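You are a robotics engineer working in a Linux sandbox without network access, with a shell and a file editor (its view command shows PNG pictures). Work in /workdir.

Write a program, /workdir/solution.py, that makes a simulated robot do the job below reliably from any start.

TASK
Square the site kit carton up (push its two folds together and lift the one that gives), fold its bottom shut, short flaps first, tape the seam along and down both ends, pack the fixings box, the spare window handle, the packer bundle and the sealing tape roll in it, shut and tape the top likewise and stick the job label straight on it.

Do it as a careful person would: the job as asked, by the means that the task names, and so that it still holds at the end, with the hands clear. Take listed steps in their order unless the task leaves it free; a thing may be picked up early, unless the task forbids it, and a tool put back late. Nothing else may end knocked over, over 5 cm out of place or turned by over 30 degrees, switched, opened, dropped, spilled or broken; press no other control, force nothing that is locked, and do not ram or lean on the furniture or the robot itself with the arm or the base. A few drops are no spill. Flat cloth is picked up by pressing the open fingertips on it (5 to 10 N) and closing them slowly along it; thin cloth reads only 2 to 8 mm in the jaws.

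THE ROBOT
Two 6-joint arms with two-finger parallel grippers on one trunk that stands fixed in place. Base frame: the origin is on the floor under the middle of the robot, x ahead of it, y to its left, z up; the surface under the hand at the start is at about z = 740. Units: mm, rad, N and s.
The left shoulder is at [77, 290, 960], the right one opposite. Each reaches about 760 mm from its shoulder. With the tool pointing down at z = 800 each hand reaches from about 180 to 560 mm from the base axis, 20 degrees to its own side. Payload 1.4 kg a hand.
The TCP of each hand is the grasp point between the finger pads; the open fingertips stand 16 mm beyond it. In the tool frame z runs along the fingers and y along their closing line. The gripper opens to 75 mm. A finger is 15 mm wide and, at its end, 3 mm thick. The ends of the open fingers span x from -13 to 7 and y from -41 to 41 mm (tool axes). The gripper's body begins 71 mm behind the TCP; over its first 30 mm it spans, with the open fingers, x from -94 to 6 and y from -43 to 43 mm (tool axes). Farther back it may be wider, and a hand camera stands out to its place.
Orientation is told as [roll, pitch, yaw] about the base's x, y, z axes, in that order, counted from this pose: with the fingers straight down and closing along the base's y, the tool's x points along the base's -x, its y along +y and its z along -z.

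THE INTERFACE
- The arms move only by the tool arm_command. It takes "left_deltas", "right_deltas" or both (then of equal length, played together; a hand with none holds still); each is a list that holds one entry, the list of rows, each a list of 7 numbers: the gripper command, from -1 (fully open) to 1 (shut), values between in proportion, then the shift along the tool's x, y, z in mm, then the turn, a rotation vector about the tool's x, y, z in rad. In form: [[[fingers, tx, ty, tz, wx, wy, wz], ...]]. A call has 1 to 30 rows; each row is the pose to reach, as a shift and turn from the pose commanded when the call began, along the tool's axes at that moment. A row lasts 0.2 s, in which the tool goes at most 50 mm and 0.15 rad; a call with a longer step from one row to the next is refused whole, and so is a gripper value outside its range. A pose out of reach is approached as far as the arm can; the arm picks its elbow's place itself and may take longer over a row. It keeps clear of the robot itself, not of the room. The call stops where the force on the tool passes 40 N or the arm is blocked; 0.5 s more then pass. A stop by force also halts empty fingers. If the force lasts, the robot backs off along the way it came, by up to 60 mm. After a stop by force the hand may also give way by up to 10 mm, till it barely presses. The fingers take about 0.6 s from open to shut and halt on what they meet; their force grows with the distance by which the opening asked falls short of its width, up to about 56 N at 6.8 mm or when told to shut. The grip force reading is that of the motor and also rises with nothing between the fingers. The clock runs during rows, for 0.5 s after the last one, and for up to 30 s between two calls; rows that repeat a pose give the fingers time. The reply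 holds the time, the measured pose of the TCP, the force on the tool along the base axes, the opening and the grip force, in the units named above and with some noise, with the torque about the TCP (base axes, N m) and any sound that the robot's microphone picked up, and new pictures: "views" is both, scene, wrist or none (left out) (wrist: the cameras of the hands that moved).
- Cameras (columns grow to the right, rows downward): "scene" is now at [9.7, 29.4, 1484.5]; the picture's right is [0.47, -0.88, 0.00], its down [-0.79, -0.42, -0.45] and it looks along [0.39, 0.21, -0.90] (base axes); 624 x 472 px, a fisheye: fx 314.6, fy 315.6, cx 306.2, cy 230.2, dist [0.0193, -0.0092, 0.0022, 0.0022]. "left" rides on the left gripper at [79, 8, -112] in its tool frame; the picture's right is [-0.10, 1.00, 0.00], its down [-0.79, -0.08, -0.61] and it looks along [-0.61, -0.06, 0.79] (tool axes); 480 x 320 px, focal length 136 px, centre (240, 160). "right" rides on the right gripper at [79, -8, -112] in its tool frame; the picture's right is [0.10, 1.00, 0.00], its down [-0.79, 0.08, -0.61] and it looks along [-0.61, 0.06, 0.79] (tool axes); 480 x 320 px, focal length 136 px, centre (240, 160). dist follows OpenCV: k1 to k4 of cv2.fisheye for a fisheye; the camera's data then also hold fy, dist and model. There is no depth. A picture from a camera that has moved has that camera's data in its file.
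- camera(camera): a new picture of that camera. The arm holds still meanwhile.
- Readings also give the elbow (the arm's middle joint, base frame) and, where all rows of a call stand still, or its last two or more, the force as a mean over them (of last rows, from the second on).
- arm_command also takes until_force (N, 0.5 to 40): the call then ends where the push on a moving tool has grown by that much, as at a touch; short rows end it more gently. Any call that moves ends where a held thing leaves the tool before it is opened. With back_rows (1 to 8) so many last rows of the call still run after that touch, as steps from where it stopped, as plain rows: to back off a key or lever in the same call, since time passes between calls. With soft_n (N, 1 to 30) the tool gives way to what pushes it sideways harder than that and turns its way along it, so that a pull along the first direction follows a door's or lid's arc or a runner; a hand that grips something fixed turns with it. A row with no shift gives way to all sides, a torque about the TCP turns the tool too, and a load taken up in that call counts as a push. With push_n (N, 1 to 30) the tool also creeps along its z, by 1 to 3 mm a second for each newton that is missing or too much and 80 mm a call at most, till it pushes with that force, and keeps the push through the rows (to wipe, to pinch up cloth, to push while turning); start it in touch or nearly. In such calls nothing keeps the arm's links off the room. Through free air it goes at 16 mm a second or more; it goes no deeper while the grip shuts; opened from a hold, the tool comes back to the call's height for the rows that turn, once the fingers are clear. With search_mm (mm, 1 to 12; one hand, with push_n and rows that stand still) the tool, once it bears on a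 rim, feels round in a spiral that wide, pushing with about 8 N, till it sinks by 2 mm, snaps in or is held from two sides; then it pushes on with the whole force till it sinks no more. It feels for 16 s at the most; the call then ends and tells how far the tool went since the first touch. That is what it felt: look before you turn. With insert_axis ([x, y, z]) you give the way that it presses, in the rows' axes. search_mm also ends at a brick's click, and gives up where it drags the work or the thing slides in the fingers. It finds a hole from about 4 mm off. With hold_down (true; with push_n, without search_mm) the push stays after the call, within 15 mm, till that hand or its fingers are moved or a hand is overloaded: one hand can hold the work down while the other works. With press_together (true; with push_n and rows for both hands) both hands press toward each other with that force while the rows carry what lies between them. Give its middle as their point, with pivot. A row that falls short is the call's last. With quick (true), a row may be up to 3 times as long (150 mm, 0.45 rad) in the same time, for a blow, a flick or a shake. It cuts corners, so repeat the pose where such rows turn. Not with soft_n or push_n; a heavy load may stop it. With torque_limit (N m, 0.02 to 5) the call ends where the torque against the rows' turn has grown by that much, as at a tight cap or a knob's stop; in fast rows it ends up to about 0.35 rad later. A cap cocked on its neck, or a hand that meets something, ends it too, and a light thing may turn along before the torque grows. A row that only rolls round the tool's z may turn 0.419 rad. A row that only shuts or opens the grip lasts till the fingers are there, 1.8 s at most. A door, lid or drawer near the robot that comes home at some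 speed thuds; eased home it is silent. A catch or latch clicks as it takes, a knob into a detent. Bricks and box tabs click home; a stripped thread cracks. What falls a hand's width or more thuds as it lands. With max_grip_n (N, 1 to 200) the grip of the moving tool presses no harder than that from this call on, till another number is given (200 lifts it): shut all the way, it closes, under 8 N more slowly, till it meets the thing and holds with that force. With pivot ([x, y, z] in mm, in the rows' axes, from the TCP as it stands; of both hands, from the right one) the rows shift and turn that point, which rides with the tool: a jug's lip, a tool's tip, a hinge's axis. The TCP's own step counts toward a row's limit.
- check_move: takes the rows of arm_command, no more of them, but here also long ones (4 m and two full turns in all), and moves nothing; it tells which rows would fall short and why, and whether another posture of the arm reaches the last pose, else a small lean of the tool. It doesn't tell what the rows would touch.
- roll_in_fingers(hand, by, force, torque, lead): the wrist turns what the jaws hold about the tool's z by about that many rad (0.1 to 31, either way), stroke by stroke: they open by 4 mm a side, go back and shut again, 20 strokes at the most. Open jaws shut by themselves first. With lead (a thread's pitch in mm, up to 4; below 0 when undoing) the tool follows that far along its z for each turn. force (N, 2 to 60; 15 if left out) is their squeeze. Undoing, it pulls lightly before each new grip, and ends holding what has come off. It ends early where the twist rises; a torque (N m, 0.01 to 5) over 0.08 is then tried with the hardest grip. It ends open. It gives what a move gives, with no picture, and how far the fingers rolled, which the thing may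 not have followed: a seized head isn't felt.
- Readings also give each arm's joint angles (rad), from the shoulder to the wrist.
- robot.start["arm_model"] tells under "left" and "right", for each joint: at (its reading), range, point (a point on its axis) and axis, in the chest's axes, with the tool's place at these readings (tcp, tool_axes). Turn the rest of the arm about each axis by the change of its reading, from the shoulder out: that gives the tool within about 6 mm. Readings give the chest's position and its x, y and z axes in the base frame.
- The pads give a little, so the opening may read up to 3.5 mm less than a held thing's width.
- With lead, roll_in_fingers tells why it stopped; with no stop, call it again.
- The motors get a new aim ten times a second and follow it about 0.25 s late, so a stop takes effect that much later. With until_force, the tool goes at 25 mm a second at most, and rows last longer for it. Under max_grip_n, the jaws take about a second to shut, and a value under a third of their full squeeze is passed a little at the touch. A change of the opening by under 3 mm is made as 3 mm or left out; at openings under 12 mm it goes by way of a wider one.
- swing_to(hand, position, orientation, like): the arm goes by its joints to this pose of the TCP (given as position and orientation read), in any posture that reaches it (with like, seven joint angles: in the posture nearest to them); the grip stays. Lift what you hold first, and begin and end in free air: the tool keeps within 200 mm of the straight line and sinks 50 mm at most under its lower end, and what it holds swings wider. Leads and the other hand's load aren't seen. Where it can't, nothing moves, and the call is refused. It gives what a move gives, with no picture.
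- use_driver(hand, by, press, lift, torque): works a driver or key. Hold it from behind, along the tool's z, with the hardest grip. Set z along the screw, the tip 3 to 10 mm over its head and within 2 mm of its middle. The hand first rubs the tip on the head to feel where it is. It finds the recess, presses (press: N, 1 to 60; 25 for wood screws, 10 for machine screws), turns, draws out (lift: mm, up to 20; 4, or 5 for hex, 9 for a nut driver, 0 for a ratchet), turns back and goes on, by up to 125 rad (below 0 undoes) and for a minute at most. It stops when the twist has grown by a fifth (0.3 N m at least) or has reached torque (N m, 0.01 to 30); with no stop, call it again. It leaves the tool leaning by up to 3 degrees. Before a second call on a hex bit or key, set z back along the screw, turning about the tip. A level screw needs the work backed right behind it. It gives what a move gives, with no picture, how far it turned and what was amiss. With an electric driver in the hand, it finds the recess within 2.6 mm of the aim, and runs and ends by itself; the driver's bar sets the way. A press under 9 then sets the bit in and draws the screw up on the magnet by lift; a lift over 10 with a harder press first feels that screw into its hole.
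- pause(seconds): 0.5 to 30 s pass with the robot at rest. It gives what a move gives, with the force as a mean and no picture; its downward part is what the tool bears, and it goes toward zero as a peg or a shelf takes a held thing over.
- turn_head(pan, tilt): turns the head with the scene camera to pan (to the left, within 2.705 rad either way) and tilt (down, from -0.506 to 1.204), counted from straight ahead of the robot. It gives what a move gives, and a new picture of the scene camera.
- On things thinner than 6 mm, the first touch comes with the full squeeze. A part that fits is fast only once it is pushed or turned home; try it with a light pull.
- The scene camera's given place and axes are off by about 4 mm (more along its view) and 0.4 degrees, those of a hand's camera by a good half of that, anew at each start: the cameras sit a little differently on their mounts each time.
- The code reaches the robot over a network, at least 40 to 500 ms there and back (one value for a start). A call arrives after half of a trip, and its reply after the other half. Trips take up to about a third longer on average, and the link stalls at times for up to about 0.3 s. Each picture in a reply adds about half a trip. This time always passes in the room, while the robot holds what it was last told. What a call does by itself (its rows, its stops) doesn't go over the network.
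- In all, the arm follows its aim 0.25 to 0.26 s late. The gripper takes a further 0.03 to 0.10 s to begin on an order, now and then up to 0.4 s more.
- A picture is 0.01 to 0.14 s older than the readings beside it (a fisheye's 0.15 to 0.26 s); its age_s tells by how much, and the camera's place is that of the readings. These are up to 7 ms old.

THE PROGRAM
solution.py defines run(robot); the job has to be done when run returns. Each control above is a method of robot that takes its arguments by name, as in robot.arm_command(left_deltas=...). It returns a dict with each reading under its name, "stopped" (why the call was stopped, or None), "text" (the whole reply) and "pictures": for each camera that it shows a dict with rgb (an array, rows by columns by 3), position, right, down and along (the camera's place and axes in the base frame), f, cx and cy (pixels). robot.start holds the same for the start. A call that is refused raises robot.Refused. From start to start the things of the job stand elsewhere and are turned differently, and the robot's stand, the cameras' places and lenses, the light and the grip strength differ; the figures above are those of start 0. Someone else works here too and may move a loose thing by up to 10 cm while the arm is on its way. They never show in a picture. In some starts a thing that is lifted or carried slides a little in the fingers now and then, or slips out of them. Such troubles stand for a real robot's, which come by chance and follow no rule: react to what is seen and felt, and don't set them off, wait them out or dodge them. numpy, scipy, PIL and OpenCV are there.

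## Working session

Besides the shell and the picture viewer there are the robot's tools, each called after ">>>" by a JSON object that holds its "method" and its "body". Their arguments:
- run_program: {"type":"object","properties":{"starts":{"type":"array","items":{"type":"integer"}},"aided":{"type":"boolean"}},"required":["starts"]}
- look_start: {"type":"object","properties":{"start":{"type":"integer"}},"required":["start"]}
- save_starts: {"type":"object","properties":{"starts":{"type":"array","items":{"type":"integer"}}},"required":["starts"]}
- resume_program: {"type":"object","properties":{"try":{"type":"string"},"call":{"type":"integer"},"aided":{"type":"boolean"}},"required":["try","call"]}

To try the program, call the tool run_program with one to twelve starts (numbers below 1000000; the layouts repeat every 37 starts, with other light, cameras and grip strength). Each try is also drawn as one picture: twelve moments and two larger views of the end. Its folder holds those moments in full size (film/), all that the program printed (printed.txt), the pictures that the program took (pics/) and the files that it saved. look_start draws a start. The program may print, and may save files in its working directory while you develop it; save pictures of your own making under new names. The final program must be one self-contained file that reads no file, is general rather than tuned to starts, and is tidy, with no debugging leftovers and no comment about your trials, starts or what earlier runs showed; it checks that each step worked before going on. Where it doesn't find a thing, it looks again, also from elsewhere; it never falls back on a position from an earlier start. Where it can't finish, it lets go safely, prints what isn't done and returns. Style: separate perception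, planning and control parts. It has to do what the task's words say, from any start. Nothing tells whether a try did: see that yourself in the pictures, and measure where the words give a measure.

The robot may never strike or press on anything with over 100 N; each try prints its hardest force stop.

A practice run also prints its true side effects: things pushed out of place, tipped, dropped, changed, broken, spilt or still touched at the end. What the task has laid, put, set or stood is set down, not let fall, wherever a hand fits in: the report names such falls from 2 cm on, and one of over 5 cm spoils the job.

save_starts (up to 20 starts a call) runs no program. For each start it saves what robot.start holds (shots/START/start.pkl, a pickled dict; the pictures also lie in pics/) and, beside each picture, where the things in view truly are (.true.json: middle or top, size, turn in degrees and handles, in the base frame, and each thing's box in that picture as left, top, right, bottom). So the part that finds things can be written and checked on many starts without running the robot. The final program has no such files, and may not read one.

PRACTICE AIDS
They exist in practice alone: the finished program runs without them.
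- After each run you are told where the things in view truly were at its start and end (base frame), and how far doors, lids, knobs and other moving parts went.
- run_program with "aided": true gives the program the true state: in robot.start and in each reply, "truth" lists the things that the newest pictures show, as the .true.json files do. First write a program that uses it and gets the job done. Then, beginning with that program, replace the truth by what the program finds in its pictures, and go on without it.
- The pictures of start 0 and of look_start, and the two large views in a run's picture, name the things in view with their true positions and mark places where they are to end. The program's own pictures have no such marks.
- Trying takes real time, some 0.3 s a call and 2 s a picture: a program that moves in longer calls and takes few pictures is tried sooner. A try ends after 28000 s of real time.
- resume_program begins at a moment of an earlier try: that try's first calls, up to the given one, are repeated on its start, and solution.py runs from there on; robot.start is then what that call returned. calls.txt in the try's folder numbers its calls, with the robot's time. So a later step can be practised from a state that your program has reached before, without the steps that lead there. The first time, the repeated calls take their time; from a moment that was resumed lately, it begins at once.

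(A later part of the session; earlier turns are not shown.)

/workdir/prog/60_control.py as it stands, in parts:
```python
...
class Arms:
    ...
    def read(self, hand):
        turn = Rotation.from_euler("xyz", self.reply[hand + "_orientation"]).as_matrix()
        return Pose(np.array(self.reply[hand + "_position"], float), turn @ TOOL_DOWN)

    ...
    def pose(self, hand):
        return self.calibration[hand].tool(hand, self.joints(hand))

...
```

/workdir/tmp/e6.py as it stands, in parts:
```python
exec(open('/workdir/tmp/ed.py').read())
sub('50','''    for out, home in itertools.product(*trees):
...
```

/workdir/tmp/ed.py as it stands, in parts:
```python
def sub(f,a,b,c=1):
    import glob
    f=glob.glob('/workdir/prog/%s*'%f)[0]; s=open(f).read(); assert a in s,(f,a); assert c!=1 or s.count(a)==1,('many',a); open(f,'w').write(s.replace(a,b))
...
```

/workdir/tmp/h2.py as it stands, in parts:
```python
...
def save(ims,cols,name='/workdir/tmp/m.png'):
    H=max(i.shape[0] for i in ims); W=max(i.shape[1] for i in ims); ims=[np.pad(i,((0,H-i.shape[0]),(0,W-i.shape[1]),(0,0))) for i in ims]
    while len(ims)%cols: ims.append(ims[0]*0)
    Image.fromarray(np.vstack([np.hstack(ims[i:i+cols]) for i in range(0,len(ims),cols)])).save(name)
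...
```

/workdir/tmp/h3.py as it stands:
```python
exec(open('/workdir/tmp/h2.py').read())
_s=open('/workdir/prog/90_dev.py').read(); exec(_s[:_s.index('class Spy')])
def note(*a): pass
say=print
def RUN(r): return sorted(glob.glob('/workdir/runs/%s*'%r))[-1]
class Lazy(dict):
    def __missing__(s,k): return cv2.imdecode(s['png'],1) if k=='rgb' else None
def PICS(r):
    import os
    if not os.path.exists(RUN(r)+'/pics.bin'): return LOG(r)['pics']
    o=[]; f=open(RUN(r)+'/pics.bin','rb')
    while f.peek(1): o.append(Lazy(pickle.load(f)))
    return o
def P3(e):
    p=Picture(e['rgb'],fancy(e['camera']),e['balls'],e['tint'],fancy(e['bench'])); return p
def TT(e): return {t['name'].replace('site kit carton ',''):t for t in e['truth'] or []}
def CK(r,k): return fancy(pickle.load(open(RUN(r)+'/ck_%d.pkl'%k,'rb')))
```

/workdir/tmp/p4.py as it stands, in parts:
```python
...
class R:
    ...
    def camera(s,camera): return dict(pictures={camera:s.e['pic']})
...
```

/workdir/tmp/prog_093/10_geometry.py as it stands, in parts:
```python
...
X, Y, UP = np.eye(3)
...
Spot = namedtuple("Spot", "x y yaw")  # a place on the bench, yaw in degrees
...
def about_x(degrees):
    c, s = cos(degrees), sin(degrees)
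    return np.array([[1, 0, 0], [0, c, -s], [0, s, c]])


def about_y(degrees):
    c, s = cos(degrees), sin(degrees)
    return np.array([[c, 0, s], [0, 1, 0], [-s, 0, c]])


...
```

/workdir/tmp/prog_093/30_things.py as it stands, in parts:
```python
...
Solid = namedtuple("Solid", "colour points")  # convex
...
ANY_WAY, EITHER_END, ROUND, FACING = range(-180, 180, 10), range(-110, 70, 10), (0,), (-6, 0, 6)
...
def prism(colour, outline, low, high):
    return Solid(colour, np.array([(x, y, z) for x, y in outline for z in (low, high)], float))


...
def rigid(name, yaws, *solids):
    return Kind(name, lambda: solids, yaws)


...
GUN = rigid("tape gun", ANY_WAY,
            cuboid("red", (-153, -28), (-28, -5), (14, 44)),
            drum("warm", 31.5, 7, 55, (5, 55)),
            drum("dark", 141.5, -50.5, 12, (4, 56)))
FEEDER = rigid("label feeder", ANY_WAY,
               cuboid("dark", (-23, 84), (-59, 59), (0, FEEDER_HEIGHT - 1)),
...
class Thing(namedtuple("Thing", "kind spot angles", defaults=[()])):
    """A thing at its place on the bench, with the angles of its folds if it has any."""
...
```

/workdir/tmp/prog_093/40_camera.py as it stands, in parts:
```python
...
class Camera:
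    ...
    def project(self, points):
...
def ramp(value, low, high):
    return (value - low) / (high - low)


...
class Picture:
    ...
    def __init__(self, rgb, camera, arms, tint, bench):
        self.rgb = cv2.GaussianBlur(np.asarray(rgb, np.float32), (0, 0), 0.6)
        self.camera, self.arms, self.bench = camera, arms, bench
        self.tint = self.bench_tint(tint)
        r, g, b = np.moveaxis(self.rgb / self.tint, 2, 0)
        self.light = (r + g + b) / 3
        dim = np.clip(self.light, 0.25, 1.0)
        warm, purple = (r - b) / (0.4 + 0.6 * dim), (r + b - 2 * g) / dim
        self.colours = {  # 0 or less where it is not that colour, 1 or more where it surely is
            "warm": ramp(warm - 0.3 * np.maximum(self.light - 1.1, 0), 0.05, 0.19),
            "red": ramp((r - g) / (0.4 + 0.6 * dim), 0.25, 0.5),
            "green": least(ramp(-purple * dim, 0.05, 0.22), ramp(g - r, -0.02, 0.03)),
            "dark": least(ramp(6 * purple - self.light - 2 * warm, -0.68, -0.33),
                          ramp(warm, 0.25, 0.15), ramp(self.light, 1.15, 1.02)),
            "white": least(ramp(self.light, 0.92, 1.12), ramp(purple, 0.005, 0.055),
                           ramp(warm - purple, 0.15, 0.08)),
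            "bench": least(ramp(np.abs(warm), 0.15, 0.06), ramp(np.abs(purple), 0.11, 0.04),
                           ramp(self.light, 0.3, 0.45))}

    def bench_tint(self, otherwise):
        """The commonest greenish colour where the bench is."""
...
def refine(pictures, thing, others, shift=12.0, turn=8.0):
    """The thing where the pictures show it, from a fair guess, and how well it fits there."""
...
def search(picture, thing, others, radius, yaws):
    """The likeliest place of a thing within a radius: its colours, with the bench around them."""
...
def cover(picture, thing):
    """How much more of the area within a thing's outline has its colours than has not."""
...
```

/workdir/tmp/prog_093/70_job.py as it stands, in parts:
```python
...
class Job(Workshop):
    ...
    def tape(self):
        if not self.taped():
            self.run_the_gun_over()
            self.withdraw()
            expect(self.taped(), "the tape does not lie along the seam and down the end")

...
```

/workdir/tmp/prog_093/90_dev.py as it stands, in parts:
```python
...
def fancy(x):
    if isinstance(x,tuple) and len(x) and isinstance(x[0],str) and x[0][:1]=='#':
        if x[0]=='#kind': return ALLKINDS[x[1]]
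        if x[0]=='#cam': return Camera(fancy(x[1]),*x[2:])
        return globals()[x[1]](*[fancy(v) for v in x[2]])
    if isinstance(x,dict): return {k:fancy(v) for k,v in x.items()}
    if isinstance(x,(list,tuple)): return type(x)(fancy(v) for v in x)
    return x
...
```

```bash
cd /workdir && sed -n '509,548p;570,591p;614,640p' prog/50_plan.py; sed -n '318,346p' prog/45_moves.py; sed -n 88,103p prog/65_skills.py; grep -n "^def \|^class " prog/10_geometry.py | cut -d: -f2 | tr '\n' ' '; grep -n "GUN" prog/*.py | grep -v "^prog/70\|^prog/50_plan.py:4[0-3]" | cut -c1-150
```

```text
    def drag(self, thing, spot):
        """Which hands press where, and how pitched, to slide a thing to a spot."""
        def path(press):
            return [pressing_on(press, way[k], up) for k, up in ((0, 40), (0, 0), (2, 0), (4, 0), (4, 40))]

        def pressing(places):
            found = [choose((Press(hand, place, pitch, roll * SIDE[hand]) for pitch in (10, 22, 34, 45, 55, 62)
                             for roll in (1, -1)), lambda press: [merit({hand: path(press)}, boxes, room=12)])
                     for hand, place in places.items()]
            worst = min(choice.merit for choice in found)
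            if worst > 0 and len(found) == 2:
                worst = min(worst, (arms_apart(*(path(choice.option) for choice in found)) - 25) / 10)
            return Choice(worst, Drag([choice.option for choice in found], thing, spot))

        boxes = self.obstacles(thing.kind.name)
        way = [between(thing.spot, spot, share) for share in np.linspace(0, 1, 5)]
        if not self.free_to_slide(thing, spot):
            return Choice(0.0, None)
        return first_good(map(pressing, press_places(thing, spot)), 1.0)

    def passage(self, carton, hold):
        """Merit of the room that the carton has on its way, or of what it gains if it starts with little."""
        first, *later = (carton_on_its_way(carton, hold, share) for share in np.linspace(0, 0.8, 11))
        balls = np.vstack([self.things[kind.name].balls() for kind in (FEEDER, GUN, *CONTENTS)
                           if kind.name in self.things])
        return (gap_to_boxes(balls, later) - min(gap_to_boxes(balls, [first]) - 14, 0)) / 20

    def shift(self, carton, hold_for, landings, merits=lambda landed: ()):
        """The best of some ways for the carton to land, with the hold that takes it there."""
        def all_merits(landed):
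            yield self.standing_room(landed)
            yield self.passage(carton, hold_for(carton, landed.spot))
            yield fit_hold(hold_for(carton, landed.spot), boxes).merit
            yield from merits(landed)

        boxes = self.around("carton")
        best = choose(landings, all_merits)
        return best._replace(option=best.option and Shift(
            fit_hold(hold_for(carton, best.option.spot), boxes).option, best.option))

    def carry(self, carton, spot):
        """The first of one or two shifts that take the standing carton to a spot."""
        def straight(start):
            return self.shift(start, carrying, [start.moved(spot)])

        if carton.kind is UPSIDE_DOWN and max(carton.angles[2:]) < 15:
            best = self.by_flap(carton, carton.moved(spot))
            if best.merit >= 0.5:
                return best
        best = straight(carton)
        if best.merit < 0.5 and carton.kind is UPSIDE_DOWN and min(carton.angles) > 75:
            best = max(best, self.shift(carton, functools.partial(carrying, lift=FEEDER_HEIGHT + 40),
                                        [carton.moved(spot)]), key=lambda choice: choice.merit)
        halfway = between(carton.spot, spot, 0.5)
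        by_ends = carton.spot.yaw < -50 and carton.kind is not ON_END
        if best.merit < 0.5:
            stops = self.carton_spots((-38, -46, -54) if by_ends else (halfway.yaw, -3), halfway)[:160]
            best = max(best, self.shift(carton, functools.partial(carrying, by_ends=by_ends),
                                        map(carton.moved, stops), lambda stop: [straight(stop).merit]),
                       key=lambda choice: choice.merit)
        return best

    def taping_spot(self, carton):
        gun = np.vstack([carried(Thing(GUN, carton.spot), TAPING_GRASP), hand_balls(GRIPS[GUN].width)])

        def merits(carton):
            paths = taping_paths(carton)
            yield self.standing_room(carton, inside=80.0)
            yield (66 - droop_under_gun(paths["right"][0].pose)) / 14  # more would overtax the arm
            yield merit(long_flap_paths(carton), self.around("carton"))
            yield merit(paths, self.around("carton", GUN.name), gun, 18)
            yield from (self.crease(carton, side).merit for side in uncreased(carton))

        return self.spot_for(carton, merits, self.carton_spots((-7, -14, -19, -24, -30), ALONG))

    def packing_spot(self, carton):
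        def merits(carton):
            yield self.standing_room(carton, 40, 62.0)
            yield from packing_merits(carton)

        return self.spot_for(carton, merits, self.carton_spots((-20,), carton.spot))

    def spot_aside(self, carton):
        def merits(there):
            yield ramp(-there.spot.y, 20, 100)
            yield self.standing_room(there)

        return self.spot_for(carton, merits, self.carton_spots((-20,), carton.spot))


Press = namedtuple("Press", "hand place pitch roll")


def pressing_on(press, spot, up=0.0, down=0.0):
    place = point(pose_of(spot), *press.place) + up * UP
    out = heading(bearing(place - shoulder(press.hand)))
    return touching(BASE, place, sin(press.pitch) * out - cos(press.pitch) * UP, press.roll * out, -down * UP)


def press_places(thing, spot):
    """Where hands may press on a thing: both on the lying carton, so that it can be turned."""
    if thing.kind is GUN:
        return [{hand: (31.5, 7, 55)} for hand in ("right", "left")]
    if thing.kind is not LYING:
        grip, top = GRIPS[thing.kind], max(points[:, 2].max() for _, points in thing.kind.build())
        return [{hand: (x, grip.y, top)} for hand in SIDE for x in grip.xs]
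    if not is_flat(thing):
        middle = np.mean(folds(thing.angles[0])[1::2], axis=0) + CARD * UP
        return [{hand: middle - SIDE[hand] * half * X for hand in SIDE} for half in (85, 65)]
    yaw, middle = (thing.spot.yaw + spot.yaw) / 2, np.array([WIDTH / 2, 0, 2 * CARD])
    return [{hand: np.clip(middle + SIDE[hand] * half * heading(90 - yaw + skew) - nearer * heading(-yaw),
                           (-95, -105, 0), (245, 105, 9)) for hand in SIDE}
            for half, nearer, skew in ((125, 0, 0), (150, 20, 0), (165, 40, 10), (165, 40, 25), (125, 40, -20))]


# Labelling: one hand pinches the label's free end and lays it, the other presses it on.

Pinch = namedtuple("Pinch", "hand turn roll place")
    def drag(self, drag):
        def paths(spots, up=0.0, down=0.0):
            return {press.hand: [pressing_on(press, spot, up, down) for spot in spots] for press in drag.presses}

        start, down = drag.thing.spot, 11.0 if drag.thing.kind is GUN else 7.0 if is_flat(drag.thing) else 4.0
        self.follow(paths([start], 6))
        self.follow(paths([start], 0, down), stay=1)
        self.follow(paths([between(start, drag.spot, share) for share in np.linspace(0, 1, 9)], 0, down), 8)
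        for _ in range(2):
            for hand, (aim,) in paths([drag.spot]).items():
                self.arms.trim[hand] += np.clip(aim.point - self.arms.reached(hand, aim), -15, 15) * (1, 1, 0)
            self.follow(paths([drag.spot], 0, down), stay=1)
        self.arms.trim = {hand: np.zeros(3) for hand in SIDE}
        self.follow(paths([drag.spot], 0, down))
        self.follow(paths([drag.spot], 40), 10)

def sin(degrees) def cos(degrees) def wrap(degrees, period=360.0) def cross(a, b) def unit(v) def heading(degrees) def bearing(v) def about_z(degrees) def about_x(degrees) def about_y(degrees) def rotation(vector) def turn_between(a, b) def tool_axes(along, closing) def leaning(x, y) def pose_of(spot, z=TABLE) def spot_of(frame) def point(frame, *local) def compose(frame, local) def seen_from(frame, pose) def raised(pose, height) def blend(a, b, t) def between(a, b, t) def apart(a, b) def near(a, b, distance, turn) def block(frame, low, high) def corners(box) def fill(box, radius) def gap_to_boxes(balls, boxes) def gap_between_balls(a, b) def gap_on_bench(a, b) prog/30_things.py:83:GUN = rigid("tape gun", ANY_WAY,
prog/45_moves.py:246:         GUN: Grip(23.0, (-62,), -16.5, 29.0, 10.0, 45.0, 200.0, 5.3)}
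prog/45_moves.py:258:    return kind is GUN and lean_of(grasp) > 0.1
prog/45_moves.py:294:    other_parts = Thing(kind, Spot(0, 0, 0)).boxes()[1:] if kind is GUN else []
prog/45_moves.py:330:    if thing.kind is GUN:
prog/50_plan.py:145:    return seen_from(grasp, Pose(np.array([15.0 * (kind is GUN), 0, 15]), np.eye(3))).p
prog/50_plan.py:149:    return droop("right", inverse("right", pose), GRIPS[GUN].weight, balance_point(GUN, TAPING_GRASP))
prog/50_plan.py:532:        balls = np.vstack([self.things[kind.name].balls() for kind in (FEEDER, GUN, *CONTENTS)
prog/50_plan.py:615:        gun = np.vstack([carried(Thing(GUN, carton.spot), TAPING_GRASP), hand_balls(GRIPS[GUN].width)])
prog/50_plan.py:622:            yield merit(paths, self.around("carton", GUN.name), gun, 18)
prog/65_skills.py:92:        start, down = drag.thing.spot, 11.0 if drag.thing.kind is GUN else 7.0 if is_flat(drag.thing) else 4.0
```

```bash
cd /workdir && cp -r prog tmp/prog_097 && cat tmp/h2.py | head -40 && cat > tmp/e1.py <<'E'
exec(open('tmp/ed.py').read())
sub('30','''FEEDER = rigid("label feeder"''','''GUN_PLATE = prism("grey", [(-48, -32), (-48, 2), (40, 16), (150, -42), (146, -62), (20, -42)], 0, 2)


def tumbled(roll, pitch=0.0):
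    """The gun at rest on the bench after a fall. From the side, its roller shows the tape."""
    solids = [Solid("warm" if colour == "dark" else colour, points @ (about_y(pitch) @ about_x(roll)).T)
              for colour, points in (*GUN.build(), GUN_PLATE)]
    lowest = min(points[:, 2].min() for _, points in solids)
    return rigid(GUN.name, ANY_WAY, *(Solid(colour, points - lowest * UP) for colour, points in solids))


PLATE_UP, ON_BACK, ON_BELLY = tumbled(180), tumbled(-90, -21), tumbled(90, -6)
FEEDER = rigid("label feeder"''')
sub('40','''                           ramp(self.light, 0.3, 0.45))}
''','''                           ramp(self.light, 0.3, 0.45))}
        self.colours["grey"] = 1 - self.colours["bench"]
''')
E
python3 tmp/e1.py; grep -n "def about_[xy]" -A3 prog/10_geometry.py; cat > tmp/fg.py <<'E'
exec(open('/workdir/tmp/h3.py').read())
ims=[]
for r,c,g in (('082_start357',(215,175),(640,-110)),('084_start411',(238,160),(620,-200)),('092_start526',(358,155),(505,-565)),('093_start576',(250,195),(560,-200))):
    P=[e for e in PICS(r) if e['cam']=='scene'][-6:]
    e=[e for e in P if fancy(e['camera']).pose.R[1,2]<-0.2][-1]
    p=P3(e); th=fancy(e['things']); others=[t for n,t in th.items() if n!='tape gun']
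    res=[]
    for n in ('GUN','PLATE_UP','ON_BACK','ON_BELLY'):
        k=globals()[n]; t=Thing(k,Spot(*g,0)); t0=time.time()
        t,sc=search(p,t,others,130,k.yaws); t,fit=refine([p],t,others)
        print(r,n,np.array(t.spot).round(),'score %.2f sup %.2f pts %d cover %.0f  %.1fs'%(sc,fit.support,fit.points,cover(p,t),time.time()-t0)); res.append((sc,t))
    t=max(res,key=lambda a:a[0])[1]
    im=cv2.resize(e['rgb'][c[1]-50:c[1]+50,c[0]-60:c[0]+60],None,fx=5,fy=5,interpolation=cv2.INTER_CUBIC).copy()
    for col,pts in t.solids():
        px=((p.camera.project(pts)-(c[0]-60,c[1]-50)+0.5)*5).astype(np.int32); cv2.polylines(im,[cv2.convexHull(px)],True,(0,0,255),1)
    ims.append(im)
save(ims,2)
E
python3 tmp/fg.py
```

```text
import pickle, sys, glob, json, time
from PIL import Image
for f in sorted(glob.glob('/workdir/prog/[0-8]*.py')): exec(compile(open(f).read(),f,'exec'))
np.set_printoptions(precision=2, suppress=True, linewidth=160)
def LOG(r): return pickle.load(open(sorted(glob.glob('/workdir/runs/%s*'%r))[-1]+'/log.pkl','rb'))
def save(ims,cols,name='/workdir/tmp/m.png'):
    H=max(i.shape[0] for i in ims); W=max(i.shape[1] for i in ims); ims=[np.pad(i,((0,H-i.shape[0]),(0,W-i.shape[1]),(0,0))) for i in ims]
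    while len(ims)%cols: ims.append(ims[0]*0)
    Image.fromarray(np.vstack([np.hstack(ims[i:i+cols]) for i in range(0,len(ims),cols)])).save(name)
def text(im,s,y=12): cv2.putText(im,s,(2,y),0,.42,(255,0,255),1); return im
def rect(pic,c,yaw,z,w,h,mm=0.5,cam=None,grid=20):
    cam=cam or Camera.of(pic); u,v=np.meshgrid(np.arange(-w/2,w/2,mm),-np.arange(-h/2,h/2,mm))
    P=np.array([c[0],c[1],z])+u[...,None]*heading(yaw)+v[...,None]*heading(yaw+90); uv=cam.project(P).astype(np.float32)
    im=cv2.remap(pic['rgb'],uv[...,0],uv[...,1],cv2.INTER_CUBIC)
    if grid:
        for x in np.arange(-400,401,grid):
            for y in np.arange(-400,401,grid): cv2.circle(im,(int((x+w/2)/mm),int((h/2-y)/mm)),1 if x or y else 2,(0,0,255),-1)
    return im
def TR(e): return {t['name'].replace('site kit carton ',''):t for t in e['truth']}
def balls_of(last):
    B=[]
    for h in SIDE:
        R=Rotation.from_euler('xyz',last[h+'_orientation']).as_matrix()@TOOL_DOWN
        B.append(arm_balls(h,inverse(h,Pose(np.array(last[h+'_position']),R)),hand_balls(last[h+'_opening'])))
    return np.vstack(B)
def PIC(e):
    cam=Camera.of(e['pic']); B=balls_of(e['last']); B=B[np.linalg.norm(B[:,:3]-cam.pose.p,axis=1)>B[:,3]+40]
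    return Picture(e['pic']['rgb'],cam,B)
KINDS={'fixings box':FIXINGS,'spare window handle':HANDLE,'packer bundle':BUNDLE,'sealing tape roll':ROLL,'red tape gun':GUN,'job label':FEEDER,'leaflet':LEAFLET}
def true_things(T):
    o={}
    for n,k in KINDS.items():
        if n in T: t=T[n]; o[k.name]=Thing(k,Spot(*t['centre'][:2],t['yaw']+(90 if k in(FEEDER,LEAFLET) else 0)))
    if 'inside' in T: t=T['inside']; p=np.array(t['top'])+42*heading(t['yaw']+90); o['carton']=Thing(LYING,Spot(p[0],p[1],t['yaw']),(2.,))
    return o
def draw(pic,things,S=2,box=None):
    im=cv2.resize(np.clip(pic.rgb,0,255).astype(np.uint8),None,fx=S,fy=S,interpolation=cv2.INTER_CUBIC)
    for t in things:
        so=t.solids(); o=Outline(pic,so,solids_of([u for u in things if u is not t and u.kind is not BENCH]))
        if not len(o.solid): continue
47:def about_x(degrees):
48-    c, s = cos(degrees), sin(degrees)
49-    return np.array([[1, 0, 0], [0, c, -s], [0, s, c]])
50-
--
52:def about_y(degrees):
53-    c, s = cos(degrees), sin(degrees)
54-    return np.array([[c, 0, s], [0, 1, 0], [-s, 0, c]])
55-
082_start357 GUN [ 693. -188. -181.] score 0.54 sup 0.21 pts 38 cover -201  0.3s
082_start357 PLATE_UP [ 638. -191.    1.] score 0.56 sup 0.09 pts 77 cover 232  0.2s
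082_start357 ON_BACK [ 662. -192.  147.] score 0.59 sup 0.17 pts 59 cover 60  0.2s
082_start357 ON_BELLY [ 673. -201. -153.] score 0.56 sup 0.08 pts 98 cover -301  0.3s
084_start411 GUN [ 653. -258.  160.] score 0.62 sup 0.23 pts 77 cover 111  0.3s
084_start411 PLATE_UP [ 577. -246.  -15.] score 0.64 sup 0.18 pts 111 cover 260  0.3s
084_start411 ON_BACK [ 610. -200. -179.] score 0.66 sup 0.25 pts 77 cover 389  0.2s
084_start411 ON_BELLY [ 539. -231.   21.] score 0.66 sup 0.21 pts 111 cover -50  0.3s
092_start526 GUN [ 509. -553.  134.] score 0.76 sup 0.38 pts 99 cover 675  0.2s
092_start526 PLATE_UP [ 508. -558.  151.] score 0.88 sup 0.71 pts 103 cover 1070  0.2s
092_start526 ON_BACK [ 435. -549.    1.] score 0.74 sup 0.46 pts 121 cover 712  0.2s
092_start526 ON_BELLY [ 501. -539. -166.] score 0.73 sup 0.29 pts 113 cover 538  0.2s
093_start576 GUN [ 498. -205.  -18.] score 0.70 sup 0.17 pts 104 cover 374  0.3s
093_start576 PLATE_UP [ 541. -242.  116.] score 0.70 sup 0.31 pts 84 cover 503  0.3s
093_start576 ON_BACK [ 533. -156. -157.] score 0.74 sup 0.96 pts 55 cover 667  0.2s
093_start576 ON_BELLY [ 547. -219. -166.] score 0.69 sup 0.32 pts 93 cover 326  0.3s
```

View /workdir/tmp/m.png

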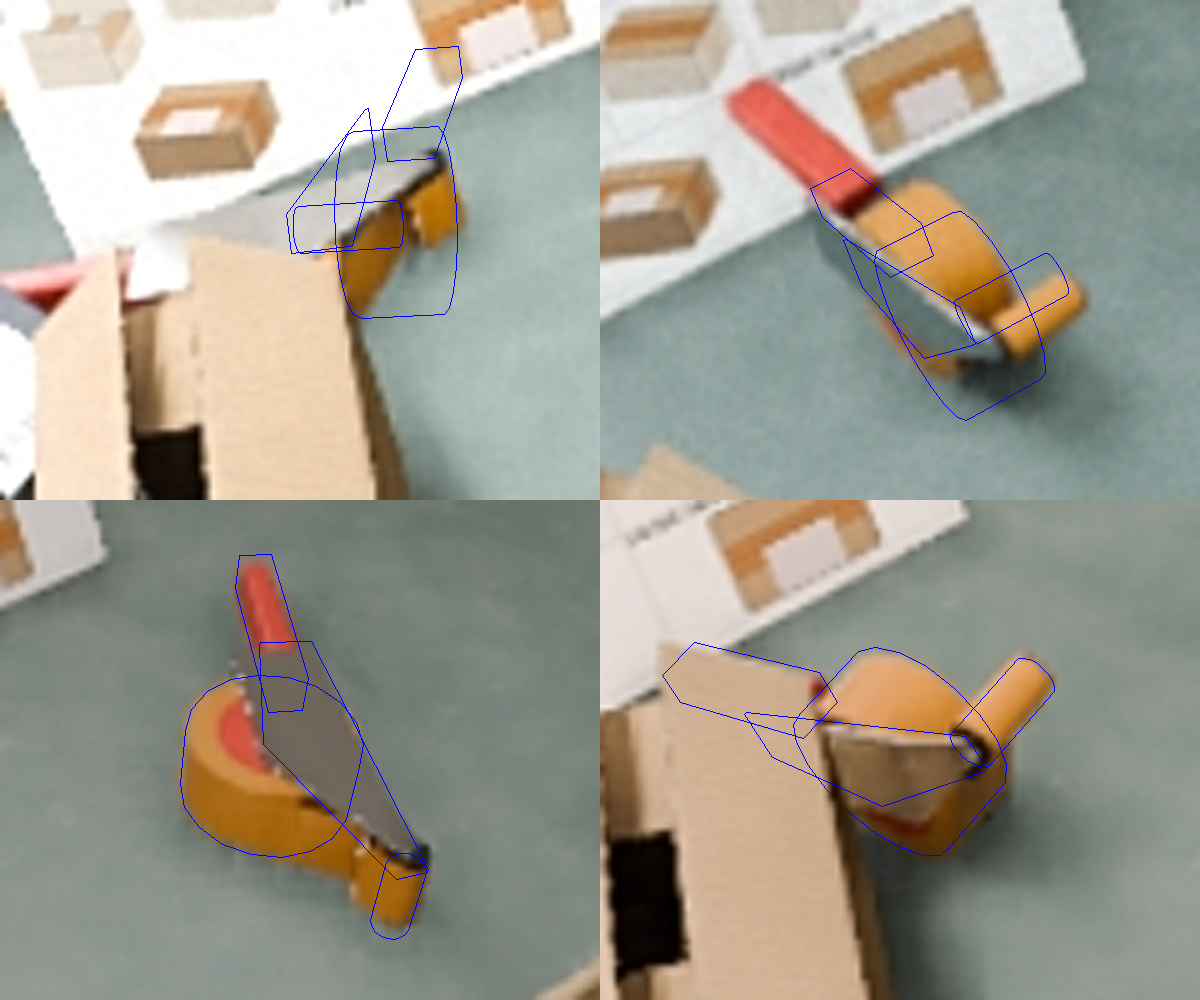

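```bash
cd /workdir && cat > tmp/fg2.py <<'E'
exec(open('/workdir/tmp/h3.py').read())
ims=[]
r,c='084_start411',(238,160)
P=[e for e in PICS(r) if e['cam']=='scene'][-6:]
e=[e for e in P if fancy(e['camera']).pose.R[1,2]<-0.2][-1]
p=P3(e); th=fancy(e['things']); others=[t for n,t in th.items() if n!='tape gun']; print(th['leaflet'].spot)
for pitch in (-21,-14,-7,0,7):
    k=tumbled(-90,pitch)
    t,fit=max((refine([p],Thing(k,Spot(x,y,w)),others) for x in (610,640,670) for y in (-200,-180) for w in (170,185)),key=lambda a:a[1].support)
    print(pitch,np.array(t.spot).round(),fit.support,fit.points, [search(p,t,o,rad,[t.spot.yaw])[1].round(2) for o in (others,[]) for rad in (4,130)])
    im=cv2.resize(e['rgb'][c[1]-50:c[1]+50,c[0]-60:c[0]+60],None,fx=4,fy=4,interpolation=cv2.INTER_CUBIC).copy()
    for col,pts in t.solids():
        px=((p.camera.project(pts)-(c[0]-60,c[1]-50)+0.5)*4).astype(np.int32); cv2.polylines(im,[cv2.convexHull(px)],True,(0,0,255),1)
    ims.append(im)
save(ims,3)
E
python3 tmp/fg2.py
```

```text
Spot(x=np.float64(826.9969979213146), y=np.float64(-204.88182376391143), yaw=0)
-21 [ 646. -191.  176.] 0.532258064516129 62 [np.float32(0.61), np.float32(0.66), np.float32(0.69), np.float32(0.69)]
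-14 [ 644. -195.  182.] 0.5194805194805194 77 [np.float32(0.62), np.float32(0.68), np.float32(0.69), np.float32(0.7)]
-7 [ 629. -196.  185.] 0.7093023255813954 86 [np.float32(0.68), np.float32(0.68), np.float32(0.73), np.float32(0.73)]
0 [ 643. -194.  189.] 0.8555555555555555 90 [np.float32(0.66), np.float32(0.66), np.float32(0.74), np.float32(0.74)]
7 [ 655. -192.  192.] 0.6595744680851063 94 [np.float32(0.61), np.float32(0.62), np.float32(0.68), np.float32(0.7)]
```

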